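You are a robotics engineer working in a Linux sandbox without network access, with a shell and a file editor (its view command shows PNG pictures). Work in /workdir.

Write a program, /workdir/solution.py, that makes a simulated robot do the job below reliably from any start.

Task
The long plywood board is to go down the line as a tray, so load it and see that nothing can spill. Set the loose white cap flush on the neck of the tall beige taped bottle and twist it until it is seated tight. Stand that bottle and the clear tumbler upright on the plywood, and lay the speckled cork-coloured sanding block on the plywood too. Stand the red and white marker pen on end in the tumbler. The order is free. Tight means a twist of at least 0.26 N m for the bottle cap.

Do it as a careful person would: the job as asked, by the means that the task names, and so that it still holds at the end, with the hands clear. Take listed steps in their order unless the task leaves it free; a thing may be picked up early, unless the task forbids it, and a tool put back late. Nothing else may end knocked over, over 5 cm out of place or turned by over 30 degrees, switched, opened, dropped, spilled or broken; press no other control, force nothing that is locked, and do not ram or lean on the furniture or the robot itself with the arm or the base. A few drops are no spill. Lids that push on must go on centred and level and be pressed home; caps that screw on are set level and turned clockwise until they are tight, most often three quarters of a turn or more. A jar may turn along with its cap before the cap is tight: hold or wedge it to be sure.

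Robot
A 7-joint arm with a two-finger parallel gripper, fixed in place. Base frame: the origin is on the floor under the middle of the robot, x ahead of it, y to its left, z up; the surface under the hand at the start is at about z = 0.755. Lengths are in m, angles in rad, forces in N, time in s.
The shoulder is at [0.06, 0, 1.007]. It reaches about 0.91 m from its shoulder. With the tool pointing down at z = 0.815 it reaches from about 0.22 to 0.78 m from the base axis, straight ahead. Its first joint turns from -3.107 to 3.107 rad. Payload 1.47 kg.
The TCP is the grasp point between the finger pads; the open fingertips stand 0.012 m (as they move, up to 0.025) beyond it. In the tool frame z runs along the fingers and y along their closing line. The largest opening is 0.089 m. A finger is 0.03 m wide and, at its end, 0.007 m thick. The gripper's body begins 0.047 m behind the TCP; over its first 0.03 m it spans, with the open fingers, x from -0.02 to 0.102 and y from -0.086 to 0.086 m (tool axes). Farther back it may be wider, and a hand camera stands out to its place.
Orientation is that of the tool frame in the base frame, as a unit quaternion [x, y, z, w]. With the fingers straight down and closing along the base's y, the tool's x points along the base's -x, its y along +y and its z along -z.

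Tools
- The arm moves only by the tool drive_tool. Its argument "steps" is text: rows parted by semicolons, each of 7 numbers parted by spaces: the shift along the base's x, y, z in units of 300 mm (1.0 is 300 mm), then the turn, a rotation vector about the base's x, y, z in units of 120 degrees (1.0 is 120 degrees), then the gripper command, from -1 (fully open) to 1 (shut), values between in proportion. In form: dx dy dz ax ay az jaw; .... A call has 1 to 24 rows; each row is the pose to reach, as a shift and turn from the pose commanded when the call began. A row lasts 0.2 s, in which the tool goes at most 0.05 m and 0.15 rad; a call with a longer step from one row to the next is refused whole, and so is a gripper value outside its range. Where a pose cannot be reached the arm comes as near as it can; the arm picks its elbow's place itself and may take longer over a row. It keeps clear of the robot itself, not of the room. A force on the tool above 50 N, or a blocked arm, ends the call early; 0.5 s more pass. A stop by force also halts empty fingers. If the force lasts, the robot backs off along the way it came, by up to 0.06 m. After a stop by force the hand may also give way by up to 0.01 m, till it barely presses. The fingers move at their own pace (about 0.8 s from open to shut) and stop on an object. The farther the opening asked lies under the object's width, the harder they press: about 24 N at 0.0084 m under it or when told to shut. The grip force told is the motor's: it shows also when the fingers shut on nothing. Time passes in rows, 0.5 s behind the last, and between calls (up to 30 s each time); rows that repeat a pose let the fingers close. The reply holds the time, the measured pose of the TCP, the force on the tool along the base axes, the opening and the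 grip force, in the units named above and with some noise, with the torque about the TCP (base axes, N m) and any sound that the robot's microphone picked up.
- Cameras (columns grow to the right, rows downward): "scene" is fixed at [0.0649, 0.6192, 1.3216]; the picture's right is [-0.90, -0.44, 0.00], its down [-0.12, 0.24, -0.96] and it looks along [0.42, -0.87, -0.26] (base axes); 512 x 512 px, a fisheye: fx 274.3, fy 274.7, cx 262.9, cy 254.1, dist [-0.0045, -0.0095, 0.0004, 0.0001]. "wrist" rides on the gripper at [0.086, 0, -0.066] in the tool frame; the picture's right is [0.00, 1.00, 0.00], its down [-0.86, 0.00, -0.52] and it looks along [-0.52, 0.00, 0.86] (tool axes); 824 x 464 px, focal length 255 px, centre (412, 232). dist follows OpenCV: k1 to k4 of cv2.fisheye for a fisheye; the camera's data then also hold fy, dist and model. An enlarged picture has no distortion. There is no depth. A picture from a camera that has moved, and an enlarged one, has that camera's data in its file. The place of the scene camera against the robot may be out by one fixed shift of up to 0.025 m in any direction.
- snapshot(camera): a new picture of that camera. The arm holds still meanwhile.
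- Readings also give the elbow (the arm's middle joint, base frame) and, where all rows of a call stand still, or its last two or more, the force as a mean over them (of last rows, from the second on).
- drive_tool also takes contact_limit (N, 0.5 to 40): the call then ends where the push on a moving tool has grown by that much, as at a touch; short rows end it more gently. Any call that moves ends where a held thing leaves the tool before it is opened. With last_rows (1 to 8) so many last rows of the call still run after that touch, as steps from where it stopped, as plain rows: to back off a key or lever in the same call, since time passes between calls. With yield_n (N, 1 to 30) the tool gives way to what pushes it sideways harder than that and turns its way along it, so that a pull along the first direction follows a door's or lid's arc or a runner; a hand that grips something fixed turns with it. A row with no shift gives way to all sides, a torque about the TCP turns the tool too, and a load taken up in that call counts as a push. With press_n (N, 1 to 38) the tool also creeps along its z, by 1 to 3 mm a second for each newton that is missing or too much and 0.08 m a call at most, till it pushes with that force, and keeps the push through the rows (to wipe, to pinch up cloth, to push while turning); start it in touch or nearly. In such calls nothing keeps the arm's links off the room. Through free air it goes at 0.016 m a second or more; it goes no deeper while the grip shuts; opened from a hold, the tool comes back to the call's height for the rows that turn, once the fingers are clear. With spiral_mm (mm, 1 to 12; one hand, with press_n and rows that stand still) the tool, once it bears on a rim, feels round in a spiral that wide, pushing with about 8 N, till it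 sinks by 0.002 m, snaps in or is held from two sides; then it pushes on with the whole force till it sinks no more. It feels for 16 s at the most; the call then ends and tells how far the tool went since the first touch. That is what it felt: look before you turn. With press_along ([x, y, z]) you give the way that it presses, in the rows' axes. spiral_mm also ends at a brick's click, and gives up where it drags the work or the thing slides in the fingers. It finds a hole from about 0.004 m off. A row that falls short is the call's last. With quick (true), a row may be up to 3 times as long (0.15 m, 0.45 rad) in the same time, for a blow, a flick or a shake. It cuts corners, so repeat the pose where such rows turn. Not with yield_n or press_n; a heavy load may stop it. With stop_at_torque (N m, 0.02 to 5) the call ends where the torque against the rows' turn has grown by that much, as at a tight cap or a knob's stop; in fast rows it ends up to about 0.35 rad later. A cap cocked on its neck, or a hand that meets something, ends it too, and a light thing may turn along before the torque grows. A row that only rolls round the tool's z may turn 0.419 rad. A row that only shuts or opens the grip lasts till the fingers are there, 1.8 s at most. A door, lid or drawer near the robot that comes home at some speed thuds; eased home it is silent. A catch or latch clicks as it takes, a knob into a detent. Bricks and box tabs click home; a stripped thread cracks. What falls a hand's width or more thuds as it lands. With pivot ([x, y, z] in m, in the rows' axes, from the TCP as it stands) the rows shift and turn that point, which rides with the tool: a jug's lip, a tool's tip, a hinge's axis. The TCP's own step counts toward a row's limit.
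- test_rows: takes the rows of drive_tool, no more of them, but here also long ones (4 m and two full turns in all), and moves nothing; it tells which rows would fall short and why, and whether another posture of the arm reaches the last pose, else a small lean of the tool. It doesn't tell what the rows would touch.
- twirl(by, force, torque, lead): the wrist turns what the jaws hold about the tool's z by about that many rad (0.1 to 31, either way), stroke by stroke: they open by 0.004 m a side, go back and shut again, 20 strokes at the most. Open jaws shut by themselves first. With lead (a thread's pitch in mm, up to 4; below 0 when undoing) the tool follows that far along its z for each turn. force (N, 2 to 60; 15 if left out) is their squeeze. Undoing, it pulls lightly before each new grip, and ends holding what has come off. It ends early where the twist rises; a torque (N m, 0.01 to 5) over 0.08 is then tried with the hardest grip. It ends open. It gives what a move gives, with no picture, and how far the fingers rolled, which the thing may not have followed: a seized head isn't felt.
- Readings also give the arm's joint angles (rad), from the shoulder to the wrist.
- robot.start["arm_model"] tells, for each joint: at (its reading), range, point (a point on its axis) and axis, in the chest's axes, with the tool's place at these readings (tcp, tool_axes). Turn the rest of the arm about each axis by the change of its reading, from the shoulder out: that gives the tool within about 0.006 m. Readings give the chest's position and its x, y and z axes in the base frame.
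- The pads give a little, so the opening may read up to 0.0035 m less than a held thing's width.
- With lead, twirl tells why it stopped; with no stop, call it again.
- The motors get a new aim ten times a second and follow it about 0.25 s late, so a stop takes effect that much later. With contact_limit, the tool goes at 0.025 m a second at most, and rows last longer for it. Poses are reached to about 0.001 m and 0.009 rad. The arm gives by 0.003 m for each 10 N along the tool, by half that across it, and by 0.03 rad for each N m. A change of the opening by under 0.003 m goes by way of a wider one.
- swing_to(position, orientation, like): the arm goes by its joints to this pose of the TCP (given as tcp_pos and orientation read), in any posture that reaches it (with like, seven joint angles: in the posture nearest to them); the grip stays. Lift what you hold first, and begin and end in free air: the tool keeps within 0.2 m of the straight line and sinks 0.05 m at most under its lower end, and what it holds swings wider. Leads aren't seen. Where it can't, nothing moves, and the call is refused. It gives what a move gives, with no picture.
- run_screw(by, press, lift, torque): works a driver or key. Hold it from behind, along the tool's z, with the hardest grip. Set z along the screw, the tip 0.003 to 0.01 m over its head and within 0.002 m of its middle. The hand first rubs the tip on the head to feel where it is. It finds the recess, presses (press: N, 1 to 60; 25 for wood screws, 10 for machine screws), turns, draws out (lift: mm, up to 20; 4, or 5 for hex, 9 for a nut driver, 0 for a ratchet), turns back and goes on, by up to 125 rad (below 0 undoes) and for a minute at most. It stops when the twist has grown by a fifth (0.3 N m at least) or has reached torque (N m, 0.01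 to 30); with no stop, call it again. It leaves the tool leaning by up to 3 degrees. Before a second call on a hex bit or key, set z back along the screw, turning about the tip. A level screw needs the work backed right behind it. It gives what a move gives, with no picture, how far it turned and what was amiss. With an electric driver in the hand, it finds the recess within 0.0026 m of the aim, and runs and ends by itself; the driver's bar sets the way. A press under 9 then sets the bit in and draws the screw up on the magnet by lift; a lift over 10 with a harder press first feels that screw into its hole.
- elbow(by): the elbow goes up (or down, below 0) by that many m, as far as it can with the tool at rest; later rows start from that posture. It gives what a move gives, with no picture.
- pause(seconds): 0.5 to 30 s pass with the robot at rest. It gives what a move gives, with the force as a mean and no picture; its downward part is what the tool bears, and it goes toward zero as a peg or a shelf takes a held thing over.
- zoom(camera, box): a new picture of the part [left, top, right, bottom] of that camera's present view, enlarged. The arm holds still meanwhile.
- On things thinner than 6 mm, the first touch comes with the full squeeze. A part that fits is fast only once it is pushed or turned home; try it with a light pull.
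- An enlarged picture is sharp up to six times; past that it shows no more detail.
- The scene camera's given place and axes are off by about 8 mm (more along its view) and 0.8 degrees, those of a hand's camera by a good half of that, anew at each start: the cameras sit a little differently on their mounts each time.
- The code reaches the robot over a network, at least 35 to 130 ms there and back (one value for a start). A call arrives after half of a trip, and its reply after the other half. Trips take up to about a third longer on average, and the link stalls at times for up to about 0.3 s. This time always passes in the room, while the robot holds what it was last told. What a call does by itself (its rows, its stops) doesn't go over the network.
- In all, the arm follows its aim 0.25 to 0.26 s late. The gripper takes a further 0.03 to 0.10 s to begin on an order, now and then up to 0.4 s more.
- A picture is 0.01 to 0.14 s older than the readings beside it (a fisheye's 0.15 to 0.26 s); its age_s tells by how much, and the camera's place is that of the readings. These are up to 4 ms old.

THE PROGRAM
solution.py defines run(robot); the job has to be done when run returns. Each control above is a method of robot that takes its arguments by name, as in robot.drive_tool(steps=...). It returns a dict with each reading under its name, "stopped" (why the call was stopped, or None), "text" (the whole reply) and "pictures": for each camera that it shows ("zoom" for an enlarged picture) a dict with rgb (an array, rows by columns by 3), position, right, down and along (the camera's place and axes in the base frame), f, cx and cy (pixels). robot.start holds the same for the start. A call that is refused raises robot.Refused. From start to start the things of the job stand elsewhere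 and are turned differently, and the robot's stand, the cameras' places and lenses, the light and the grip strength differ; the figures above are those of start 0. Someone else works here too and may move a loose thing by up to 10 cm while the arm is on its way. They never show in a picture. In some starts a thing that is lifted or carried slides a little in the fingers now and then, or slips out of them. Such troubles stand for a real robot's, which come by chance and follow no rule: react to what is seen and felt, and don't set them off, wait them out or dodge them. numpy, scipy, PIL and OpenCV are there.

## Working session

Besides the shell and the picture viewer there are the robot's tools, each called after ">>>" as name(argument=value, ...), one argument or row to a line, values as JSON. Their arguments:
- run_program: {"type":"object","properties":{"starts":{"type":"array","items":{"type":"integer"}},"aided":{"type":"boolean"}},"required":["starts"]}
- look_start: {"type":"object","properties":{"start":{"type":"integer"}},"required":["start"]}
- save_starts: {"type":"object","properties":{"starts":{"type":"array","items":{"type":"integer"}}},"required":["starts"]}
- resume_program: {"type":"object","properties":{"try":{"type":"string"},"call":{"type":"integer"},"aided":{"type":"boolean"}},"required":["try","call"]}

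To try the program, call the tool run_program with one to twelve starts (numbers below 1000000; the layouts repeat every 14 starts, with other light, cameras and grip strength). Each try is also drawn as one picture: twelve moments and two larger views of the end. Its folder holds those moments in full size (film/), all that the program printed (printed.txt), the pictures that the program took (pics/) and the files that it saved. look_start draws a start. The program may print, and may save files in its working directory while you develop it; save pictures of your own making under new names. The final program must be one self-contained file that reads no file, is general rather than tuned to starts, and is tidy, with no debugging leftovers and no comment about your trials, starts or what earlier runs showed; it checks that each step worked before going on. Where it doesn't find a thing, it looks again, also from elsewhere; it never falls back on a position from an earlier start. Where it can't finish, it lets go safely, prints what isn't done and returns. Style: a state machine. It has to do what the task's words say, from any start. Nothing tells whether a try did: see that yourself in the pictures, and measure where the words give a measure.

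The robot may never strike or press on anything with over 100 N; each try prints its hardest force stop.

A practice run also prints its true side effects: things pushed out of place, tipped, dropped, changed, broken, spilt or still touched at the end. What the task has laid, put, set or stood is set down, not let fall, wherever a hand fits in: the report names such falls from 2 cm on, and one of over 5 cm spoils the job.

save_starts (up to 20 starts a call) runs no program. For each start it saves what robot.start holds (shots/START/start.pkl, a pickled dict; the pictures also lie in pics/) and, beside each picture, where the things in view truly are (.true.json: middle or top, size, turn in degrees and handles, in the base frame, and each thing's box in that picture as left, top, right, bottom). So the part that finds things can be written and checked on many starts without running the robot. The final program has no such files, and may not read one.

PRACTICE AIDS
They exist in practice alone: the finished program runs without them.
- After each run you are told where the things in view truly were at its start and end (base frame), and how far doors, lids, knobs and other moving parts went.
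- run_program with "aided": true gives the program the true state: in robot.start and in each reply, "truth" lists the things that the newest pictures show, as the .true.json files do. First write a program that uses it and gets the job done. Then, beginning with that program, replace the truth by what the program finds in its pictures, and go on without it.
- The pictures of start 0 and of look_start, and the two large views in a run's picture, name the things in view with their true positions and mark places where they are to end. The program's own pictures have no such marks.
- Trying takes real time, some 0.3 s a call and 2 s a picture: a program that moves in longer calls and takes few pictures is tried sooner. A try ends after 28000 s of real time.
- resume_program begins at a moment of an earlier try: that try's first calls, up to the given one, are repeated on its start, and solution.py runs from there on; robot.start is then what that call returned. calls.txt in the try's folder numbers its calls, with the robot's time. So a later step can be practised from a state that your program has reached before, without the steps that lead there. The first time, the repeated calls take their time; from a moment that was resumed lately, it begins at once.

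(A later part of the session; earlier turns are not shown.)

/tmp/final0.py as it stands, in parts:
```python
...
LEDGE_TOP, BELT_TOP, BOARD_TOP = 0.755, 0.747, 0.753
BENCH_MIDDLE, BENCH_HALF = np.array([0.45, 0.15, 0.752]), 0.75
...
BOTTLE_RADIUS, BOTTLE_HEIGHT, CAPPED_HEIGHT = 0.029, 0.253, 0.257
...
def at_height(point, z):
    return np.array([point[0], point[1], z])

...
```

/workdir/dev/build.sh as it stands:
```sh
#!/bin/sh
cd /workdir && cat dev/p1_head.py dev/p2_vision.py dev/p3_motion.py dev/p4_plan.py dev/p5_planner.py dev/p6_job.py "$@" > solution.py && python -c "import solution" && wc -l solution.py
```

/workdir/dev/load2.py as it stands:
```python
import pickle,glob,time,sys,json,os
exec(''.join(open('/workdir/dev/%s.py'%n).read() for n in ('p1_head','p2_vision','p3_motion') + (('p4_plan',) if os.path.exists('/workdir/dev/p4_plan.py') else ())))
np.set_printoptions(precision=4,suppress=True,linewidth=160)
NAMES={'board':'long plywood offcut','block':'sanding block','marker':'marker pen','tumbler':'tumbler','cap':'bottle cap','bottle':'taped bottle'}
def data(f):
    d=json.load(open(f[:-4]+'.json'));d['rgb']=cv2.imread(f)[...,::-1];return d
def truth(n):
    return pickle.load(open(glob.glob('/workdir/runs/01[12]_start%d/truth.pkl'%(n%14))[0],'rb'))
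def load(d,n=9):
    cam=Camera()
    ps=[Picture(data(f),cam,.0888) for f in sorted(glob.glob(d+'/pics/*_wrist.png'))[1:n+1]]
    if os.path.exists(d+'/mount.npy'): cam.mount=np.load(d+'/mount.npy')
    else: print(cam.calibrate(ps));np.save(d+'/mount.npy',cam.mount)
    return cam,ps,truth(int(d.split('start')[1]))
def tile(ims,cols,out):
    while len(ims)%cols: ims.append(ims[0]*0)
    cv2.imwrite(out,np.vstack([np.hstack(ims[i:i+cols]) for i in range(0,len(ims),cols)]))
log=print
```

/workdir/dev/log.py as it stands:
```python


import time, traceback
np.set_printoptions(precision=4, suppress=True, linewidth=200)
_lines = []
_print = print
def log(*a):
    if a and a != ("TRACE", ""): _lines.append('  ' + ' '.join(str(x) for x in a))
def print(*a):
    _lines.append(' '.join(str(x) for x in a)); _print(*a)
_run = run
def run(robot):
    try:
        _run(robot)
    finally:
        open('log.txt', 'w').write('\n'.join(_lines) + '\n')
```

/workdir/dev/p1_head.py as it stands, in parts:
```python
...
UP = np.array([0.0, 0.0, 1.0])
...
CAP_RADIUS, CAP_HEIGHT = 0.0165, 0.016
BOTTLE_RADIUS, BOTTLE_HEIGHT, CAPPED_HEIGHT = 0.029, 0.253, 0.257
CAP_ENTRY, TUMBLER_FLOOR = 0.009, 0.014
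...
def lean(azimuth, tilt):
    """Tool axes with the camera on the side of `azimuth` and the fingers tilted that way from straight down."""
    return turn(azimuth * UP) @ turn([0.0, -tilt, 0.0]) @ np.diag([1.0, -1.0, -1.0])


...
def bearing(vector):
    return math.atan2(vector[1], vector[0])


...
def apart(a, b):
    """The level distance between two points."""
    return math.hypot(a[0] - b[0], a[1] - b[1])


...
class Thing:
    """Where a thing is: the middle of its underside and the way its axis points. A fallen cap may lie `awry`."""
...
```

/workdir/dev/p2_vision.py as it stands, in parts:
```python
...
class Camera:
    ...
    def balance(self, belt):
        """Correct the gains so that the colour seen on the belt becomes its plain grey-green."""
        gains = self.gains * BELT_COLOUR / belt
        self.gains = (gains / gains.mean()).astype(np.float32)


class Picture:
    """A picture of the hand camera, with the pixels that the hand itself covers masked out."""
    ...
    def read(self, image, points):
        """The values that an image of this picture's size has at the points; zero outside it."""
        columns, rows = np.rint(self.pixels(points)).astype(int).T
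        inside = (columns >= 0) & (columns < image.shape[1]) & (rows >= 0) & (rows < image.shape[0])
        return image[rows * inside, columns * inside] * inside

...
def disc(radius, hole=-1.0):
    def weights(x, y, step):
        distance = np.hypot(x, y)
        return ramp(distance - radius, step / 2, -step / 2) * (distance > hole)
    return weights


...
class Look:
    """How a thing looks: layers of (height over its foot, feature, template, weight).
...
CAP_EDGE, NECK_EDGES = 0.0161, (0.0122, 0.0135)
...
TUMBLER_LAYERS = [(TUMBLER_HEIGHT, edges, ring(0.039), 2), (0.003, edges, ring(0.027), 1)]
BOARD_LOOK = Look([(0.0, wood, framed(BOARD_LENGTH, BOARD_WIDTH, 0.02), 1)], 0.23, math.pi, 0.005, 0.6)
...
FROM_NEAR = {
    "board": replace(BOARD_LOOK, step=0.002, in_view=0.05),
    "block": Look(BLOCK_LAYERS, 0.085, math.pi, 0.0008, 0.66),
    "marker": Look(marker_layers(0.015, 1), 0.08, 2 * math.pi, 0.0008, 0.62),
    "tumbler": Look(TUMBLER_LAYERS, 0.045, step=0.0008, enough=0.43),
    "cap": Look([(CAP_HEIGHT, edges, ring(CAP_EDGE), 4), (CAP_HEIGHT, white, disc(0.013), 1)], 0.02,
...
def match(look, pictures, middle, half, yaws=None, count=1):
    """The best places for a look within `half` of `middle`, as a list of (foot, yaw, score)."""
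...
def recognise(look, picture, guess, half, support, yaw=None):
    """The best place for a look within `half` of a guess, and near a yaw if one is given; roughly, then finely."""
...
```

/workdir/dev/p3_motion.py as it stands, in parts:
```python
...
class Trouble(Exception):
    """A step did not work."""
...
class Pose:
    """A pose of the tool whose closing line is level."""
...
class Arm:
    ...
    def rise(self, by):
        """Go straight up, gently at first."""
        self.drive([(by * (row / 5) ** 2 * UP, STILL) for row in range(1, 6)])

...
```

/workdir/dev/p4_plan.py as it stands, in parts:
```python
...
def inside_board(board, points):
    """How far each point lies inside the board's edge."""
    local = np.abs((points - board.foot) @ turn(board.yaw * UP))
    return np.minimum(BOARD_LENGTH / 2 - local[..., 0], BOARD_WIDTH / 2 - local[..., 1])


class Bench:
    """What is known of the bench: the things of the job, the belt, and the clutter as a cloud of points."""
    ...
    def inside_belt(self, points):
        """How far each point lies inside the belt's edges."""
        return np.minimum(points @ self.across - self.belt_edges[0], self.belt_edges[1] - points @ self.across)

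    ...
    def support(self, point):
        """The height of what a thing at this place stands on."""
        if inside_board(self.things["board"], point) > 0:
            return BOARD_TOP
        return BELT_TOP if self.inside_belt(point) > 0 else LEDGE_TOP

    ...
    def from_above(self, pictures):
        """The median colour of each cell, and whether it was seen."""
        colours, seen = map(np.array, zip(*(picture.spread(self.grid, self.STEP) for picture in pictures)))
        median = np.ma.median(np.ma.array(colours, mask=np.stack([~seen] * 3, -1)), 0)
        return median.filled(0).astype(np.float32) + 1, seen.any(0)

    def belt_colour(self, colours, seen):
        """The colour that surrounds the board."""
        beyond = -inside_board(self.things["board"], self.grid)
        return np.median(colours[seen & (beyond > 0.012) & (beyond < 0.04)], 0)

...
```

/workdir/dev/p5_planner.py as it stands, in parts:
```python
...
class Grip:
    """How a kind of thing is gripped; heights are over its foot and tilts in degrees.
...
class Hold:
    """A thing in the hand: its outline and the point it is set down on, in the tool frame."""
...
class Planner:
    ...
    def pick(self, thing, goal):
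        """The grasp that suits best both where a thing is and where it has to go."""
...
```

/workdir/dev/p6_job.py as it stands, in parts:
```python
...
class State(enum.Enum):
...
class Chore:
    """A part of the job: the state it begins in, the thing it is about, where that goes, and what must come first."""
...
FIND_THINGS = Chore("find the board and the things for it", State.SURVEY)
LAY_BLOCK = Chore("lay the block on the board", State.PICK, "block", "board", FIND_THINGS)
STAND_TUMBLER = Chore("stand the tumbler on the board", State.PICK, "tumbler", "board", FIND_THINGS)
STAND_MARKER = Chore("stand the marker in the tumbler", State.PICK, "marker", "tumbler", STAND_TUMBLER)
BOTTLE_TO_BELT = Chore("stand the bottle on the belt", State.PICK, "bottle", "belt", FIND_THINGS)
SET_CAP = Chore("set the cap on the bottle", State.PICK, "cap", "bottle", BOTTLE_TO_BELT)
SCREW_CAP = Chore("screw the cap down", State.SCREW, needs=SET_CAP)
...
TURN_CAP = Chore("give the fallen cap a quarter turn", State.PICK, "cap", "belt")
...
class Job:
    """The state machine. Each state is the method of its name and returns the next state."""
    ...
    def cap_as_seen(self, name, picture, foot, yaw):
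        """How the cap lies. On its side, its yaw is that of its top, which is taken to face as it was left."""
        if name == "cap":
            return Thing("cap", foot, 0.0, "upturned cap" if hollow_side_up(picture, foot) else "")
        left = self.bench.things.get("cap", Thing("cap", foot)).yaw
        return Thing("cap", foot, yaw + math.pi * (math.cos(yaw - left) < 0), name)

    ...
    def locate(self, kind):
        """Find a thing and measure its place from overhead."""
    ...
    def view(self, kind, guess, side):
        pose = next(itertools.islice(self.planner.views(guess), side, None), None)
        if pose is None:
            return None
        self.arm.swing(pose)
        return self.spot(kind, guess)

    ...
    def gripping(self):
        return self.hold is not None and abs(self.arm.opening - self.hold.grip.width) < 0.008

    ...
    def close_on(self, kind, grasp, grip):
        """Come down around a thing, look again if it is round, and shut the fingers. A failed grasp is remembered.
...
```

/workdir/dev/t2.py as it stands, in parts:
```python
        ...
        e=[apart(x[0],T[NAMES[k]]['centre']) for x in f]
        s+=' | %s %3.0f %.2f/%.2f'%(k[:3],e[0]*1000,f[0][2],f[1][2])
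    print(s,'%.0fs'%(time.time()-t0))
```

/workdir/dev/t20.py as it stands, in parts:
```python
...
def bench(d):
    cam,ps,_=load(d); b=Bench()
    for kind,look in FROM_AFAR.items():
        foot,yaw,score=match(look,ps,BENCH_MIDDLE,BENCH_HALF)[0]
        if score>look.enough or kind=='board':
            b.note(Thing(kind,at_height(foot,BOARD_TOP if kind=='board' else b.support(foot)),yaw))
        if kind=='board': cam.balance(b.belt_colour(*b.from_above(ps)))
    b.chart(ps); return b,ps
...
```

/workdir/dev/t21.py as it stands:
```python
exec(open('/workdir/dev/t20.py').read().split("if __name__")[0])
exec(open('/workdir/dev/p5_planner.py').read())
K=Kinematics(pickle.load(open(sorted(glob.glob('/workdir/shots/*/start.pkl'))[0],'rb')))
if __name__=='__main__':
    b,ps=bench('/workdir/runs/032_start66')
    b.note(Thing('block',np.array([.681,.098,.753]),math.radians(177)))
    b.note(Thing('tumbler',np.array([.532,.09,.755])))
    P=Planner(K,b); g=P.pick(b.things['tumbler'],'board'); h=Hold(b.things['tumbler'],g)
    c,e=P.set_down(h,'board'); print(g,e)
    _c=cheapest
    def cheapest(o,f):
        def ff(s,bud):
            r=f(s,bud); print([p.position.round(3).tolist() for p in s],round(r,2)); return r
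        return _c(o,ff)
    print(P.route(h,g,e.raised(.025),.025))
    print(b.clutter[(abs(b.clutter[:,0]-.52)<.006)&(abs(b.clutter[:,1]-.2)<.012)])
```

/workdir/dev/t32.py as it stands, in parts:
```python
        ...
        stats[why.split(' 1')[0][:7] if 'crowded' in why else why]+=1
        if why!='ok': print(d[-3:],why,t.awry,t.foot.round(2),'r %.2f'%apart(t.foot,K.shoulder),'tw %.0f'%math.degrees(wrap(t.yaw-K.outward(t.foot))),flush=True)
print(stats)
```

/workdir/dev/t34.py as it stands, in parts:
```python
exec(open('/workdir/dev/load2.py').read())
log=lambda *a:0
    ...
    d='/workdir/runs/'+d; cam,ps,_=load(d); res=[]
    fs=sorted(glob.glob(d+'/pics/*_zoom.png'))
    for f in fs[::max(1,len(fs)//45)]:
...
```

```bash
cd /workdir && mkdir -p dev/bak42 && cp dev/p[1-6]_*.py dev/bak42/ && sed -i "s/'r %.2f'%apart(t.foot,K.shoulder),/'r %.2f'%apart(t.foot,K.shoulder),'db %.2f'%apart(t.foot,b.things['bottle'].foot),/" dev/t32.py && (timeout 500 python dev/t32.py cap 9 1 2>&1 | tail -30); nproc
```

```text
t98 crowded 2.6 cap on its side [0.52 0.24 0.75] r 0.52 db 0.06 tw -62
100 crowded 13.8 upturned cap [0.56 0.47 0.75] r 0.69 db 0.07 tw -93
100 crowded 5.1 upturned cap [0.52 0.35 0.76] r 0.57 db 0.06 tw -142
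101 crowded 3.3 cap on its side [ 0.57 -0.38  0.75] r 0.64 db 0.06 tw 128
103 crowded 9.9  [ 0.41 -0.26  0.76] r 0.43 db 0.07 tw 59
104 crowded 3.6  [0.54 0.16 0.76] r 0.51 db 0.07 tw 148
104 crowded 3.8  [0.54 0.2  0.75] r 0.51 db 0.06 tw 66
106 crowded 2.9 cap on its side [0.51 0.14 0.76] r 0.47 db 0.11 tw 99
107 crowded 2.5 cap on its side [0.49 0.27 0.76] r 0.50 db 0.09 tw 132
107 crowded 5.0  [0.48 0.31 0.76] r 0.52 db 0.07 tw 38
2
```

```bash
cd /workdir && python - <<'E'
import sys; sys.path.insert(0,'dev'); from sub import sub
sub('p2_vision','''    "tumbler": Look(TUMBLER_LAYERS, 0.045, step=0.0008, enough=0.43),
''','''    "tumbler": Look(TUMBLER_LAYERS, 0.045, step=0.0008, enough=0.43),
    "leaning tumbler": Look(TUMBLER_LAYERS[:1], 0.045, step=0.0008, enough=0.58),
''')
sub('p4_plan','''    def taken(self, kind, foot):''','''    def near_step(self, point):
        """Whether a point is close to the edge of the belt or of the board, across which a thing may lean."""
        return min(abs(self.inside_belt(point)), abs(inside_board(self.things["board"], point))) < 0.05

    def taken(self, kind, foot):''')
sub('p5_planner','''         "bottle": Grip(0.030''','''         "cocked cap": Grip(2 * CAP_RADIUS, 0.060, 0.003, 0.009, (0,)),
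         "bottle": Grip(0.030''')
sub('p5_planner','''        if thing.kind in ("block", "marker"):
            azimuths''','''        if thing.kind in ("block", "marker") or thing.awry == "cocked cap":
            azimuths''')
sub('p6_job','''    CHECK = enum.auto()
''','''    CHECK = enum.auto()
    UNCAP = enum.auto()
''')
sub('p6_job','''TURN_CAP = Chore("give the fallen cap a quarter turn", State.PICK, "cap", "belt")''','''RIGHT_CAP = Chore("set a cap that is awry down on the belt, righted or a quarter turn on", State.PICK, "cap", "belt")''')
sub('p6_job','''        thing = self.locate(kind)
        if thing.awry:
            self.chore = TURN_CAP
''','''        thing = self.locate(kind)
        if kind == "cap" and apart(thing.foot, self.bench.things["bottle"].foot) < 0.12:
            self.done.discard(BOTTLE_TO_BELT)
            raise Trouble("the cap lies too near the bottle")
        if thing.awry:
            self.chore = RIGHT_CAP
''')
sub('p6_job','''        self.done.add(self.chore)
        return State.CHOOSE

    def screw(self):''','''        self.done.add(self.chore)
        return State.UNCAP if self.chore is SET_CAP and "cap" in self.bench.things else State.CHOOSE

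    def uncap(self):
        """Lift a cap that sits cocked off the neck again, so that it can be set down level and gripped anew."""
        cap = self.bench.things["cap"]
        self.close_on("cap", self.planner.pick(cap, "belt"), cap.grip)
        self.chore, self.hold, self.capped = RIGHT_CAP, Hold(cap, self.arm.pose), False
        self.done.discard(SET_CAP)
        self.arm.rise(0.04)
        return State.DELIVER

    def screw(self):''')
sub('p6_job','''        names = {"cap": ["cap", "cap on its side"], "bottle": ["capped bottle" if self.capped else "bottle"]}
''','''        names = {"cap": ["cap", "cap on its side"], "bottle": ["capped bottle" if self.capped else "bottle"],
                 "tumbler": ["tumbler", "leaning tumbler"] if self.bench.near_step(guess) else ["tumbler"]}
''')
sub('p6_job','''        if chore is SET_CAP:
            self.capped = self.view("bottle", self.bench.things["bottle"].foot, 0) is not None
            return self.capped
''','''        if chore is SET_CAP:
            return self.cap_is_on()
''')
sub('p6_job','''    def holds(self, chore):''','''    def cap_is_on(self):
        """Whether the cap is seen on the bottle. If its top is off the neck's middle, it is noted as cocked."""
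        neck = self.bench.things["bottle"].foot
        seen = self.view("bottle", neck, 0)
        self.capped = seen is not None
        if seen and 0.0045 < apart(seen.foot, neck) < CAP_RADIUS:
            foot = (seen.foot + neck) / 2 + (BOTTLE_HEIGHT - CAP_ENTRY) * UP
            self.bench.things["cap"] = Thing("cap", foot, bearing(seen.foot - neck), "cocked cap")
        return self.capped

    def holds(self, chore):''')
E
cat > dev/e30.py <<'E'

# experiment: resumed with the cap cocked on the bottle, neck known
_choose = Job.choose
def choose(self):
    if FIND_THINGS in self.done and BOTTLE_TO_BELT not in self.done and not self.attempts[SET_CAP]:
        self.done |= {LAY_BLOCK, STAND_TUMBLER, STAND_MARKER, BOTTLE_TO_BELT}
        self.bench.things.pop("marker", None); self.bench.things.pop("cap", None)
        self.bench.things["standing marker"] = replace(self.bench.things["tumbler"], kind="standing marker")
        self.bench.things["bottle"] = Thing("bottle", np.array([0.4616, -0.3005, 0.747]))
        self.chore, self.capped = SET_CAP, True
        self.attempts[SET_CAP] = 1
        return State.CHECK
    return _choose(self)
Job.choose = choose
E
dev/build.sh dev/log.py dev/e30.py; grep -n "TURN_CAP" dev/p*.py; grep -n "A fallen cap" dev/p1_head.py
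```

```text
1643 solution.py
116:    """Where a thing is: the middle of its underside and the way its axis points. A fallen cap may lie `awry`."""
```

>>> resume_program(
  try="042_start117",
  call=205,
)

```text
start 117: the program ran to its end; ended at 628 s after 179 calls; force stops 0; side effects: none; picture: runs/043_start117/film.png
truly, at the start (base frame, m): taped bottle middle [0.274, -0.277, 0.881], turned -68.0 degrees; sanding block middle [0.355, 0.21, 0.77], turned 98.0 degrees; long plywood offcut middle [0.754, -0.039, 0.75], turned -171.0 degrees; tumbler middle [0.359, -0.073, 0.801], turned -167.0 degrees; marker pen middle [0.37, 0.37, 0.764], turned 102.0 degrees; ink pad middle [0.325, 0.065, 0.763], turned 90.0 degrees; bottle cap middle [0.3, -0.19, 0.763], turned 90.0 degrees
truly, at the end (base frame, m): taped bottle middle [0.774, -0.146, 0.879], turned -81.0 degrees; sanding block middle [0.737, 0.071, 0.768], turned 6.0 degrees; long plywood offcut middle [0.755, -0.039, 0.75], turned -171.0 degrees; tumbler middle [0.746, -0.039, 0.799], turned -158.0 degrees; marker pen middle [0.757, -0.041, 0.825], turned -4.0 degrees; bottle cap middle [0.774, -0.146, 1.002], turned 123.0 degrees
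truly, parts that move: pliers handle turns from 0 (shut) to 30 (open) degrees: 0 at the start, 0 to 0 on the way, 0 at the end
DELIVER: the cap slipped out of the fingers
The cap took a twist of 0.48 N m.
```

```bash
cd /workdir && cut -c1-170 runs/043_start117/log.txt | head -42; ls runs/043_start117/pics | grep zoom.png | tr '\n' ' '
```

```text
  swing refused [-1.0169 -0.7905 -0.0001  2.3229  0.0002  1.0664 -0.0004] [-0.606, 0.042, -0.119, 1.524, 0.007, 1.386, -0.002]
  spot capped bottle [ 0.4683 -0.3016  0.747 ] yaw 0 score 0.58 off 6.7 0.012
  grasp cap [28.  0.] 0.0321 28.1 [-0.559, 0.089, -0.086, 1.789, 0.014, 1.265, -0.49]
  route [([0.465, -0.301, 1.071], 0.5), ([0.459, -0.16, 1.071], 0.0), ([0.459, -0.16, 0.799], 0.0)]
DELIVER: the cap slipped out of the fingers
  spot bottle [ 0.4612 -0.3013  0.747 ] yaw 0 score 0.88 off 0.9 0.012
  spot cap on its side [ 0.4363 -0.151   0.747 ] yaw 121 score 0.58 off 25.4 0.012
  spot cap [ 0.4319 -0.1465  0.747 ] yaw 0 score 0.96 off 31.3 0.12
  spot cap [ 0.4319 -0.1465  0.747 ] yaw 0 score 0.97 off 0.1 0.012
  hollow 1.0
  spot cap [ 0.4317 -0.1468  0.747 ] yaw 0 score 0.97 off 0.4 0.012
  hollow 1.0
  spot cap [ 0.4312 -0.1468  0.747 ] yaw 0 score 0.95 off 0.5 0.012
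  hollow 1.02
  touched the bench [ 0.4312 -0.146   0.7771]
  spot cap [ 0.4314 -0.1469  0.747 ] yaw 0 score 0.91 off 0.2 0.012
  hollow 0.95
  grasp cap [0. 0.] 0.0324 27.6 [-0.346, 0.133, -0.03, 2.51, 0.005, 0.499, -0.01]
  route [([0.43, -0.147, 0.813], 0.0), ([0.502, -0.178, 0.813], 0.0), ([0.502, -0.178, 0.805], 0.0)]
   [-0.347, 0.274, -0.038, 2.206, 0.019, 0.661, -0.019]
  route [([0.502, -0.179, 0.813], 0.0), ([0.502, -0.179, 1.069], 0.0), ([0.461, -0.301, 1.069], 0.0), ([0.461, -0.301, 1.069], 0.0)]
   [-0.461, 0.082, -0.192, 1.656, 0.014, 1.407, -0.014]
  spot bottle [ 0.4612 -0.301   0.747 ] yaw 0 score 0.82 off 0.3 0.012
  fit cap True [0. 0. 0.] [-0.2 -0.2 -1.4]
  spot capped bottle [ 0.4602 -0.3024  0.747 ] yaw 0 score 0.93 off 1.7 0.012
  spot capped bottle [ 0.4602 -0.3025  0.747 ] yaw 0 score 0.94 off 1.8 0.012
  spot capped bottle [ 0.4605 -0.3025  0.747 ] yaw 0 score 0.84 off 0.2 0.012
  spot capped bottle [ 0.4605 -0.3025  0.747 ] yaw 0 score 0.75 off 0.1 0.012
  grasp bottle [143.   0.] 0.0324 28.2 [-0.604, 0.084, -0.045, 1.796, 0.003, 1.267, -2.498]
  bear 9.0 1 [-0.43 -0.26  9.15]
  sunk 0.0027 None 0.07
  bear 1.0 0 [0.79 0.44 1.96]
  spot capped bottle [ 0.461  -0.3007  0.747 ] yaw 0 score 0.91 off 1.8 0.012
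  spot capped bottle [ 0.4609 -0.3006  0.747 ] yaw 0 score 0.84 off 0.2 0.012
  cap top [-0.1 -0.5 -0.3]
  bear 37.0 1 [ 0.57  0.49 36.63]
  twist [ 0.7 -0.5 38.3] [0.0, 0.05, 0.33]
  twist [ 0.  -0.3 38.2] [0.04, 0.1, 0.48]
  stop: stopped in row 6: the held thing left the tool; the commanded pose is now the measured one
  bear 1.0 1 [0.   0.18 1.05]
The cap took a twist of 0.48 N m.
  spot board [ 0.7556 -0.0376  0.753 ] yaw 99 score 0.99 off 0.6 0.012
274_zoom.png 291_zoom.png 294_zoom.png 296_zoom.png 298_zoom.png 301_zoom.png 307_zoom.png 311_zoom.png 322_zoom.png 331_zoom.png 335_zoom.png 340_zoom.png 343_zoom.png 356_zoom.png 361_zoom.png 379_zoom.png 383_zoom.png 388_zoom.png 391_zoom.png 397_zoom.png 407_zoom.png 409_zoom.png 412_zoom.png 414_zoom.png 417_zoom.png 419_zoom.png 422_zoom.png 425_zoom.png 428_zoom.png 430_zoom.png 
```

```bash
cd /workdir && cat > dev/t35.py <<'E'
exec(open('/workdir/dev/load2.py').read())
log=lambda *a:0
import re
for d in sorted(glob.glob('/workdir/runs/042_start1*'))+sorted(glob.glob('/workdir/runs/041_start10[0-3]')):
    cam,ps,_=load(d); b=Bench(); b.things['board']=Thing('board',*match(BOARD_LOOK,ps,BENCH_MIDDLE,BENCH_HALF)[0][:2]); cam.balance(b.belt_colour(*b.from_above(ps)))
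    L=[l for l in open(d+'/log.txt') if l.startswith('  spot') or l.startswith('  wood') or l.startswith('  marker')]
    fs=sorted(glob.glob(d+'/pics/*_zoom.png')); i=0; out={'bare':[],'cap':[]}
    for l in L:
        if l.startswith('  marker'): i+=2; continue
        m=re.match(r'  spot (capped bottle|bottle) \[([^\]]*)\]',l)
        if m and i<len(fs):
            g=np.array(m.group(2).split(),float); p=Picture(data(fs[i]),cam,.0888)
            s=[recognise(replace(FROM_NEAR[k],rim=()),p,g,0.012,lambda q:g[2])[2] for k in ('bottle','capped bottle')]
            out['bare' if m.group(1)=='bottle' else 'cap'].append('%.2f/%.2f'%tuple(s))
        i+=1
    print(d[-3:],'bare',' '.join(out['bare'][:6]),'capped',' '.join(out['cap'][:7]),flush=True)
E
python dev/t35.py 2>&1 | grep -v True
```

```text
108 bare 0.88/0.47 0.87/0.46 0.86/0.59 0.79/0.35 0.87/0.51 0.86/0.49 capped 0.37/0.93 0.37/0.93 0.37/0.87 0.42/0.75 0.37/0.91 0.31/0.85 0.38/0.91
109 bare 0.89/0.49 0.89/0.49 0.85/0.55 0.75/0.35 0.88/0.48 0.89/0.50 capped 0.36/0.94 0.36/0.94 0.39/0.85 0.44/0.71 0.38/0.93 0.31/0.84 0.36/0.92
110 bare 0.87/0.46 0.87/0.47 0.85/0.53 0.72/0.32 0.89/0.49 0.88/0.47 capped 0.36/0.94 0.36/0.94 0.37/0.84 0.45/0.63 0.37/0.91 0.32/0.86 0.38/0.92
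111 bare 0.86/0.48 0.86/0.48 0.85/0.55 0.74/0.36 0.87/0.53 0.86/0.51 capped 0.35/0.94 0.36/0.94 0.39/0.85 0.45/0.77 0.37/0.92 0.32/0.86 0.36/0.91
112 bare 0.87/0.47 0.88/0.47 0.85/0.53 0.78/0.37 0.88/0.52 0.88/0.50 capped 0.34/0.93 0.35/0.94 0.36/0.85 0.43/0.74 0.37/0.92 0.36/0.86 0.37/0.93
113 bare 0.87/0.45 0.87/0.45 0.86/0.56 0.77/0.35 0.83/0.50 0.84/0.49 capped 0.34/0.92 0.34/0.92 0.36/0.84 0.42/0.76 0.35/0.90 0.34/0.86 0.35/0.89
114 bare 0.81/0.52 0.77/0.51 0.86/0.52 0.80/0.51 0.83/0.52 0.86/0.52 capped 0.30/0.83 0.33/0.92 0.38/0.86 0.41/0.81 0.35/0.92 0.36/0.87 0.34/0.90
115 bare 0.88/0.48 0.88/0.48 0.84/0.53 0.76/0.38 0.87/0.54 0.87/0.51 capped 0.36/0.93 0.36/0.93 0.38/0.87 0.43/0.76 0.38/0.92 0.35/0.86 0.36/0.91
116 bare 0.86/0.48 0.87/0.49 0.87/0.49 0.85/0.52 0.77/0.39 0.88/0.48 capped 0.37/0.95 0.37/0.95 0.37/0.84 0.42/0.74 0.38/0.92 0.31/0.84 0.37/0.92
117 bare 0.86/0.45 0.87/0.46 0.83/0.50 0.70/0.34 0.88/0.50 0.88/0.48 capped 0.37/0.82 0.37/0.83 0.37/0.52 0.38/0.52 0.38/0.52 0.39/0.80 0.37/0.52
100 bare 0.88/0.49 0.88/0.50 0.86/0.52 0.79/0.34 0.89/0.50 0.88/0.50 capped 0.36/0.94 0.37/0.94 0.34/0.88 0.43/0.77 0.38/0.92 0.32/0.88 0.37/0.92
101 bare 0.87/0.47 0.88/0.48 0.84/0.55 0.77/0.44 0.89/0.51 0.88/0.51 capped 0.36/0.94 0.35/0.94 0.37/0.85 0.43/0.77 0.38/0.93 0.33/0.87 0.37/0.93
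102 bare 0.87/0.46 0.87/0.46 0.83/0.47 0.77/0.34 0.88/0.51 0.88/0.51 capped 0.36/0.94 0.36/0.95 0.37/0.84 0.42/0.68 0.37/0.90 0.30/0.83 0.37/0.91
103 bare 0.87/0.48 0.87/0.49 0.84/0.52 0.74/0.41 0.87/0.48 0.88/0.49 capped 0.36/0.94 0.37/0.94 0.40/0.86 0.47/0.78 0.34/0.89 0.37/0.85 0.36/0.91
```

>>> resume_program(
  try="042_start117",
  call=205,
)

```text
start 117: the program ran to its end; ended at 675 s after 198 calls; force stops 0; side effects: none; picture: runs/044_start117/film.png
truly, at the start (base frame, m): taped bottle middle [0.274, -0.277, 0.881], turned -68.0 degrees; sanding block middle [0.355, 0.21, 0.77], turned 98.0 degrees; long plywood offcut middle [0.754, -0.039, 0.75], turned -171.0 degrees; tumbler middle [0.359, -0.073, 0.801], turned -167.0 degrees; marker pen middle [0.37, 0.37, 0.764], turned 102.0 degrees; ink pad middle [0.325, 0.065, 0.763], turned 90.0 degrees; bottle cap middle [0.3, -0.19, 0.763], turned 90.0 degrees
truly, at the end (base frame, m): taped bottle middle [0.771, -0.147, 0.879], turned -88.0 degrees; sanding block middle [0.737, 0.071, 0.768], turned 6.0 degrees; long plywood offcut middle [0.755, -0.039, 0.75], turned -171.0 degrees; tumbler middle [0.746, -0.039, 0.799], turned -158.0 degrees; marker pen middle [0.757, -0.041, 0.825], turned -4.0 degrees; bottle cap middle [0.771, -0.147, 1.002], turned 122.0 degrees
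truly, parts that move: pliers handle turns from 0 (shut) to 30 (open) degrees: 0 at the start, 0 to 0 on the way, 0 at the end
The cap took a twist of 0.44 N m.
```

```bash
cd /workdir && cut -c1-150 runs/044_start117/log.txt | head -36
```

```text
  swing refused [-1.0172 -0.7905 -0.0001  2.3229  0.0002  1.0664 -0.0004] [-0.613, 0.038, -0.112, 1.529, 0.009, 1.381, -0.009]
  spot capped bottle [ 0.4687 -0.3017  0.747 ] yaw 0 score 0.59 off 7.2 0.012
  grasp cap [27.  0.] 0.0321 28.1 [-0.555, 0.086, -0.086, 1.791, 0.007, 1.264, -0.48]
  route [([0.465, -0.3, 1.073], 0.5), ([0.46, -0.16, 1.073], 0.0), ([0.46, -0.16, 0.8], 0.0)]
   [-0.483, 0.155, 0.103, 2.398, -0.035, 0.583, 0.031]
  route [([0.46, -0.16, 0.8], 0.0)]
   [-0.483, 0.155, 0.103, 2.398, -0.035, 0.583, 0.023]
  put down True 3.1 [-0.8 -0.6  0.3] 0.0321
  spot cap [ 0.4563 -0.1565  0.747 ] yaw 0 score 0.97 off 5.0 0.012
  hollow 1.0
  spot bottle [ 0.4617 -0.301   0.747 ] yaw 0 score 0.87 off 0.5 0.012
  spot cap [ 0.4562 -0.1565  0.747 ] yaw 0 score 0.97 off 0.1 0.012
  hollow 1.0
  spot cap [ 0.4561 -0.1566  0.747 ] yaw 0 score 0.97 off 0.2 0.012
  hollow 1.03
  spot cap [ 0.4565 -0.1568  0.747 ] yaw 0 score 0.95 off 0.4 0.012
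  hollow 0.97
  grasp cap [ 0. -0.] 0.0324 27.6 [-0.346, 0.222, -0.03, 2.41, 0.012, 0.513, -0.009]
  route [([0.456, -0.157, 0.806], 0.0), ([0.503, -0.178, 0.806], 0.0), ([0.503, -0.178, 0.798], 0.0)]
   [-0.344, 0.29, -0.037, 2.208, 0.016, 0.648, -0.007]
  route [([0.503, -0.177, 0.806], -0.0), ([0.503, -0.177, 1.062], -0.0), ([0.461, -0.301, 1.062], 0.0), ([0.461, -0.301, 1.062], 0.0)]
   [-0.464, 0.082, -0.19, 1.672, 0.019, 1.393, -0.017]
  spot bottle [ 0.4618 -0.3009  0.747 ] yaw 0 score 0.81 off 0.1 0.012
  fit cap True [0. 0. 0.] [-0.6  1.  -1.6]
  spot capped bottle [ 0.46   -0.3029  0.747 ] yaw 0 score 0.94 off 2.7 0.012
  spot capped bottle [ 0.4599 -0.3029  0.747 ] yaw 0 score 0.94 off 2.7 0.012
  spot capped bottle [ 0.4595 -0.3024  0.747 ] yaw 0 score 0.84 off 0.7 0.012
  spot capped bottle [ 0.4594 -0.3024  0.747 ] yaw 0 score 0.73 off 0.0 0.012
  grasp bottle [143.   0.] 0.0325 27.9 [-0.604, 0.082, -0.045, 1.794, -0.002, 1.271, -2.499]
  bear 9.0 1 [-0.7   0.08  8.92]
  sunk 0.0026 None 0.14
  bear 1.0 0 [ 0.46 -0.5   1.68]
  spot capped bottle [ 0.4612 -0.3023  0.747 ] yaw 0 score 0.92 off 1.8 0.012
  spot capped bottle [ 0.4609 -0.3022  0.747 ] yaw 0 score 0.84 off 0.3 0.012
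  cap top [ 0.5  0.1 -0.4]
  bear 37.0 1 [ 0.62  0.68 36.78]
```

```bash
cd /workdir && python - <<'E'
import sys; sys.path.insert(0,'dev'); from sub import sub
sub('p1_head','A fallen cap may lie `awry`.','The cap may be `awry`.')
sub('p2_vision','''(0.21, beige, disc(0.026, 0.022), 1)], 0.029, step=0.0004, enough=0.58,
                          rim=(CAPPED_HEIGHT, CAP_EDGE)),''','''(0.21, beige, disc(0.026, 0.022), 1)], 0.029, step=0.0004, rim=(CAPPED_HEIGHT, CAP_EDGE)),''')
sub('p6_job','''"bottle": ["capped bottle" if self.capped else "bottle"],''','''"bottle": ["bottle", "capped bottle"],''')
sub('p6_job','''                return self.cap_as_seen(name, picture, foot, yaw) if kind''','''                if kind == "bottle":
                    self.capped = name == "capped bottle"
                return self.cap_as_seen(name, picture, foot, yaw) if kind''')
sub('p6_job','''        self.chore, self.hold, self.capped = RIGHT_CAP, Hold(cap, self.arm.pose), False
''','''        self.chore, self.hold = RIGHT_CAP, Hold(cap, self.arm.pose)
''')
sub('p6_job','''        seen = self.view("bottle", neck, 0)
        self.capped = seen is not None
        if seen and 0.0045 < apart(seen.foot, neck) < CAP_RADIUS:
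            foot = (seen.foot + neck) / 2 + (BOTTLE_HEIGHT - CAP_ENTRY) * UP
            self.bench.things["cap"] = Thing("cap", foot, bearing(seen.foot - neck), "cocked cap")
        return self.capped
''','''        top = self.locate("bottle").foot
        if self.capped:
            self.bench.things.pop("cap", None)
            if 0.0045 < apart(top, neck) < CAP_RADIUS:
                foot = (top + neck) / 2 + (BOTTLE_HEIGHT - CAP_ENTRY) * UP
                self.bench.things["cap"] = Thing("cap", foot, bearing(top - neck), "cocked cap")
        return self.capped
''')
sub('p6_job','''            if self.gripping() and self.chore is SET_CAP and thing.foot[2] > LEDGE_TOP + 0.1:
                self.bench.things.pop("cap")
                self.capped = True
            else:
                foot = at_height(thing.foot, self.bench.support(thing.foot))
                self.bench.things[thing.kind] = replace(thing, foot=foot)
''','''            self.bench.things[thing.kind] = replace(thing, foot=at_height(thing.foot, self.bench.support(thing.foot)))
''')
sub('p6_job','''        if kind == "tumbler" and "bottle" in self.bench.things:''','''        if goal == "bottle" and self.capped:
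            return State.CHECK
        if kind == "tumbler" and "bottle" in self.bench.things:''')
sub('p6_job','''        foot = self.locate("bottle").foot
        return Pose(''','''        foot = self.locate("bottle").foot
        if not self.capped:
            self.done -= {SET_CAP, SCREW_CAP}
            raise Trouble("the cap is off the bottle")
        return Pose(''')
sub('p6_job','''RIGHT_CAP = Chore("set a cap that is awry down on the belt, righted or a quarter turn on", State.PICK, "cap", "belt")''','''RIGHT_CAP = Chore("turn a cap that is awry toward upright", State.PICK, "cap", "belt")''')
E
dev/build.sh dev/log.py; grep -n "capped" dev/p6_job.py
```

```text
1631 solution.py
67:        self.capped = False
124:        if goal == "bottle" and self.capped:
263:        names = {"cap": ["cap", "cap on its side"], "bottle": ["bottle", "capped bottle"],
281:                    self.capped = name == "capped bottle"
353:        if self.capped:
358:        return self.capped
389:        if not self.capped:
```

>>> run_program(
  starts=[118,119,120,121,122,123,124,125,126,127],
)

```text
start 118: the program ran to its end; ended at 525 s after 301 calls; force stops 0; side effects: none; picture: runs/045_start118/film.png
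truly, at the start (base frame, m): taped bottle middle [0.499, 0.023, 0.881], turned -126.0 degrees; sanding block middle [0.174, 0.47, 0.77], turned 143.0 degrees; long plywood offcut middle [0.622, 0.556, 0.75], turned -148.0 degrees; tumbler middle [0.379, 0.072, 0.801], turned -149.0 degrees; marker pen middle [0.071, 0.593, 0.764], turned 147.0 degrees
truly, at the end (base frame, m): taped bottle middle [0.681, 0.465, 0.879], turned -165.0 degrees; sanding block middle [0.564, 0.65, 0.768], turned 29.0 degrees; long plywood offcut middle [0.622, 0.556, 0.75], turned -148.0 degrees; tumbler middle [0.623, 0.557, 0.799], turned -25.0 degrees; marker pen middle [0.63, 0.566, 0.825], turned 48.0 degrees; bottle cap middle [0.681, 0.465, 1.001], turned 167.0 degrees
truly, parts that move: pliers handle turns from 0 (shut) to 30 (open) degrees: 0 at the start, 0 to 0 on the way, 0 at the end
The cap took a twist of 0.43 N m.

start 119: the program ran to its end; ended at 478 s after 284 calls; force stops 0; side effects: none; picture: runs/045_start119/film.png
truly, at the start (base frame, m): taped bottle middle [0.309, -0.316, 0.881], turned -2.0 degrees; sanding block middle [0.355, 0.146, 0.77], turned 98.0 degrees; long plywood offcut middle [0.765, 0.061, 0.75], turned -13.0 degrees; tumbler middle [0.244, -0.119, 0.801], turned -6.0 degrees; marker pen middle [0.379, 0.299, 0.764], turned -126.0 degrees; bottle cap middle [0.3, -0.254, 0.763], turned 90.0 degrees
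truly, at the end (base frame, m): taped bottle middle [0.741, -0.044, 0.879], turned -9.0 degrees; sanding block middle [0.792, 0.17, 0.768], turned 170.0 degrees; long plywood offcut middle [0.765, 0.061, 0.75], turned -13.0 degrees; tumbler middle [0.764, 0.063, 0.799], turned 169.0 degrees; marker pen middle [0.777, 0.069, 0.825], turned -170.0 degrees; bottle cap middle [0.741, -0.044, 1.002], turned 129.0 degrees
truly, parts that move: pliers handle turns from 0 (shut) to 30 (open) degrees: 0 at the start, 0 to 0 on the way, 0 at the end
The cap took a twist of 0.46 N m.

start 120: the program ran to its end; ended at 544 s after 323 calls; force stops 0; side effects: none; picture: runs/045_start120/film.png
truly, at the start (base frame, m): taped bottle middle [0.521, 0.145, 0.881], turned -129.0 degrees; sanding block middle [0.171, 0.472, 0.77], turned 143.0 degrees; long plywood offcut middle [0.474, 0.714, 0.75], turned 71.0 degrees; tumbler middle [0.293, 0.18, 0.801], turned -20.0 degrees; marker pen middle [0.069, 0.596, 0.764], turned 147.0 degrees
truly, at the end (base frame, m): taped bottle middle [0.575, 0.68, 0.879], turned -155.0 degrees; sanding block middle [0.368, 0.749, 0.768], turned 68.0 degrees; long plywood offcut middle [0.474, 0.714, 0.75], turned 71.0 degrees; tumbler middle [0.472, 0.715, 0.799], turned 94.0 degrees; marker pen middle [0.476, 0.727, 0.825], turned 61.0 degrees; bottle cap middle [0.575, 0.68, 1.002], turned -160.0 degrees
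truly, parts that move: pliers handle turns from 0 (shut) to 30 (open) degrees: 0 at the start, 0 to 0 on the way, 0 at the end
The cap took a twist of 0.44 N m.

start 121: the program ran to its end; ended at 501 s after 300 calls; force stops 0; side effects: none; picture: runs/045_start121/film.png
truly, at the start (base frame, m): taped bottle middle [0.516, 0.112, 0.881], turned -45.0 degrees; sanding block middle [0.235, 0.479, 0.77], turned 143.0 degrees; long plywood offcut middle [0.493, 0.552, 0.75], turned -115.0 degrees; tumbler middle [0.368, 0.203, 0.801], turned 1.0 degrees; marker pen middle [0.132, 0.603, 0.764], turned 147.0 degrees
truly, at the end (base frame, m): taped bottle middle [0.595, 0.506, 0.879], turned -84.0 degrees; sanding block middle [0.395, 0.598, 0.768], turned 61.0 degrees; long plywood offcut middle [0.493, 0.552, 0.75], turned -115.0 degrees; tumbler middle [0.49, 0.541, 0.799], turned 20.0 degrees; marker pen middle [0.5, 0.548, 0.825], turned 49.0 degrees; bottle cap middle [0.595, 0.506, 1.002], turned -174.0 degrees; ink pad middle [0.316, 0.356, 0.763], turned 135.0 degrees
truly, parts that move: pliers handle turns from 0 (shut) to 30 (open) degrees: 0 at the start, 0 to 0 on the way, 0 at the end
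The cap took a twist of 0.37 N m.

start 122: the program ran to its end; ended at 449 s after 280 calls; force stops 0; side effects: none; picture: runs/045_start122/film.png
truly, at the start (base frame, m): taped bottle middle [0.411, -0.268, 0.881], turned -68.0 degrees; sanding block middle [0.523, 0.392, 0.77], turned -101.0 degrees; long plywood offcut middle [0.683, 0.208, 0.75], turned -180.0 degrees; tumbler middle [0.533, 0.089, 0.801], turned -91.0 degrees; marker pen middle [0.52, 0.549, 0.764], turned 102.0 degrees
truly, at the end (base frame, m): taped bottle middle [0.683, 0.1, 0.879], turned -78.0 degrees; sanding block middle [0.682, 0.319, 0.768], turned -176.0 degrees; long plywood offcut middle [0.683, 0.208, 0.75], turned -180.0 degrees; tumbler middle [0.684, 0.21, 0.799], turned -84.0 degrees; marker pen middle [0.701, 0.217, 0.828], turned -161.0 degrees; bottle cap middle [0.683, 0.1, 1.002], turned 151.0 degrees; ink pad middle [0.475, 0.244, 0.763], turned 90.0 degrees
truly, parts that move: pliers handle turns from 0 (shut) to 30 (open) degrees: 0 at the start, 0 to 0 on the way, 0 at the end
The cap took a twist of 0.41 N m.

start 123: the program ran to its end; ended at 711 s after 421 calls; force stops 0; side effects: none; picture: runs/045_start123/film.png
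truly, at the start (base frame, m): taped bottle middle [0.374, -0.237, 0.881], turned 138.0 degrees; sanding block middle [0.387, 0.221, 0.77], turned -82.0 degrees; long plywood offcut middle [0.746, 0.097, 0.75], turned 179.0 degrees; tumbler middle [0.228, -0.069, 0.801], turned 5.0 degrees; marker pen middle [0.397, 0.377, 0.764], turned 94.0 degrees; bottle cap middle [0.3, -0.174, 0.763], turned 90.0 degrees; pliers handle middle [0.365, -0.401, 0.76], turned to 0.0 degrees (shut 0.0, open 30.0); lasting pliers middle [0.385, -0.413, 0.76], turned 153.0 degrees
truly, at the end (base frame, m): taped bottle middle [0.744, -0.013, 0.879], turned 116.0 degrees; sanding block middle [0.747, 0.208, 0.768], turned -174.0 degrees; long plywood offcut middle [0.746, 0.097, 0.75], turned 179.0 degrees; tumbler middle [0.747, 0.098, 0.799], turned 173.0 degrees; marker pen middle [0.767, 0.1, 0.829], turned 12.0 degrees; bottle cap middle [0.744, -0.013, 1.002], turned -167.0 degrees
truly, parts that move: pliers handle turns from 0 (shut) to 30 (open) degrees: 0 at the start, 0 to 0 on the way, 0 at the end
DELIVER: a move was stopped: stopped in row 8: the held thing left the tool; the commanded pose is now the measured one
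DELIVER: a move was stopped: stopped in row 11: the held thing left the tool; the commanded pose is now the measured one
PICK: the block is not where it was
DELIVER: a move was stopped: stopped in row 11: the held thing left the tool; the commanded pose is now the measured one
DELIVER: a move was stopped: stopped in row 9: the held thing left the tool; the commanded pose is now the measured one
The cap took a twist of 0.43 N m.

start 124: the program ran to its end; ended at 610 s after 356 calls; force stops 0; side effects: none; picture: runs/045_start124/film.png
truly, at the start (base frame, m): taped bottle middle [0.324, -0.368, 0.881], turned -29.0 degrees; sanding block middle [0.355, 0.183, 0.77], turned 98.0 degrees; long plywood offcut middle [0.741, 0.022, 0.75], turned 163.0 degrees; tumbler middle [0.223, -0.128, 0.801], turned -169.0 degrees; marker pen middle [0.37, 0.343, 0.764], turned 102.0 degrees; ink pad middle [0.325, 0.038, 0.763], turned 90.0 degrees
truly, at the end (base frame, m): taped bottle middle [0.711, -0.083, 0.879], turned -57.0 degrees; sanding block middle [0.772, 0.127, 0.768], turned -13.0 degrees; long plywood offcut middle [0.741, 0.022, 0.75], turned 163.0 degrees; tumbler middle [0.739, 0.023, 0.799], turned 98.0 degrees; marker pen middle [0.749, 0.021, 0.825], turned -2.0 degrees; bottle cap middle [0.711, -0.083, 1.002], turned 146.0 degrees
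truly, parts that move: pliers handle turns from 0 (shut) to 30 (open) degrees: 0 at the start, 0 to 0 on the way, 0 at the end
DELIVER: a move was stopped: stopped in row 24: the held thing left the tool; the commanded pose is now the measured one
DELIVER: a move was stopped: stopped in row 24: the held thing left the tool; the commanded pose is now the measured one
The cap took a twist of 0.44 N m.

start 125: the program ran to its end; ended at 491 s after 298 calls; force stops 0; side effects: none; picture: runs/045_start125/film.png
truly, at the start (base frame, m): taped bottle middle [0.468, 0.064, 0.881], turned -50.0 degrees; sanding block middle [0.189, 0.455, 0.77], turned 143.0 degrees; long plywood offcut middle [0.593, 0.469, 0.75], turned 54.0 degrees; tumbler middle [0.424, 0.24, 0.801], turned -23.0 degrees; marker pen middle [0.086, 0.578, 0.764], turned 147.0 degrees
truly, at the end (base frame, m): taped bottle middle [0.681, 0.406, 0.879], turned -81.0 degrees; sanding block middle [0.503, 0.533, 0.768], turned 50.0 degrees; long plywood offcut middle [0.593, 0.469, 0.75], turned 54.0 degrees; tumbler middle [0.594, 0.469, 0.799], turned -16.0 degrees; marker pen middle [0.605, 0.474, 0.824], turned 33.0 degrees; bottle cap middle [0.681, 0.406, 1.002], turned -171.0 degrees
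truly, parts that move: pliers handle turns from 0 (shut) to 30 (open) degrees: 0 at the start, 0 to 0 on the way, 0 at the end
The cap took a twist of 0.39 N m.

start 126: the program ran to its end; ended at 533 s after 322 calls; force stops 0; side effects: none; picture: runs/045_start126/film.png
truly, at the start (base frame, m): taped bottle middle [0.515, 0.113, 0.881], turned -154.0 degrees; sanding block middle [0.142, 0.501, 0.77], turned 143.0 degrees; long plywood offcut middle [0.619, 0.521, 0.75], turned -123.0 degrees; tumbler middle [0.281, 0.231, 0.801], turned 92.0 degrees; marker pen middle [0.063, 0.612, 0.764], turned 95.0 degrees; ink pad middle [0.224, 0.378, 0.763], turned 135.0 degrees
truly, at the end (base frame, m): taped bottle middle [0.712, 0.462, 0.879], turned 164.0 degrees; sanding block middle [0.527, 0.582, 0.768], turned 52.0 degrees; long plywood offcut middle [0.619, 0.521, 0.75], turned -123.0 degrees; tumbler middle [0.62, 0.521, 0.799], turned -4.0 degrees; marker pen middle [0.628, 0.529, 0.825], turned 46.0 degrees; bottle cap middle [0.712, 0.462, 1.002], turned 172.0 degrees
truly, parts that move: pliers handle turns from 0 (shut) to 30 (open) degrees: 0 at the start, 0 to 0 on the way, 0 at the end
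The cap took a twist of 0.41 N m.

start 127: the program ran to its end; ended at 472 s after 285 calls; force stops 0; side effects: none; picture: runs/045_start127/film.png
truly, at the start (base frame, m): taped bottle middle [0.525, 0.03, 0.881], turned -51.0 degrees; sanding block middle [0.219, 0.495, 0.77], turned 143.0 degrees; long plywood offcut middle [0.431, 0.529, 0.75], turned -128.0 degrees; tumbler middle [0.407, 0.244, 0.801], turned 130.0 degrees; marker pen middle [0.117, 0.619, 0.764], turned 147.0 degrees; shoe hammer middle [0.096, 0.463, 0.767], turned 139.0 degrees
truly, at the end (base frame, m): taped bottle middle [0.518, 0.464, 0.879], turned -64.0 degrees; sanding block middle [0.343, 0.597, 0.768], turned 53.0 degrees; long plywood offcut middle [0.431, 0.529, 0.75], turned -128.0 degrees; tumbler middle [0.43, 0.53, 0.799], turned 151.0 degrees; marker pen middle [0.438, 0.538, 0.824], turned 46.0 degrees; bottle cap middle [0.518, 0.464, 1.002], turned -162.0 degrees; ink pad middle [0.301, 0.371, 0.763], turned 135.0 degrees
truly, parts that move: pliers handle turns from 0 (shut) to 30 (open) degrees: 0 at the start, 0 to 0 on the way, 0 at the end
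The cap took a twist of 0.39 N m.
```

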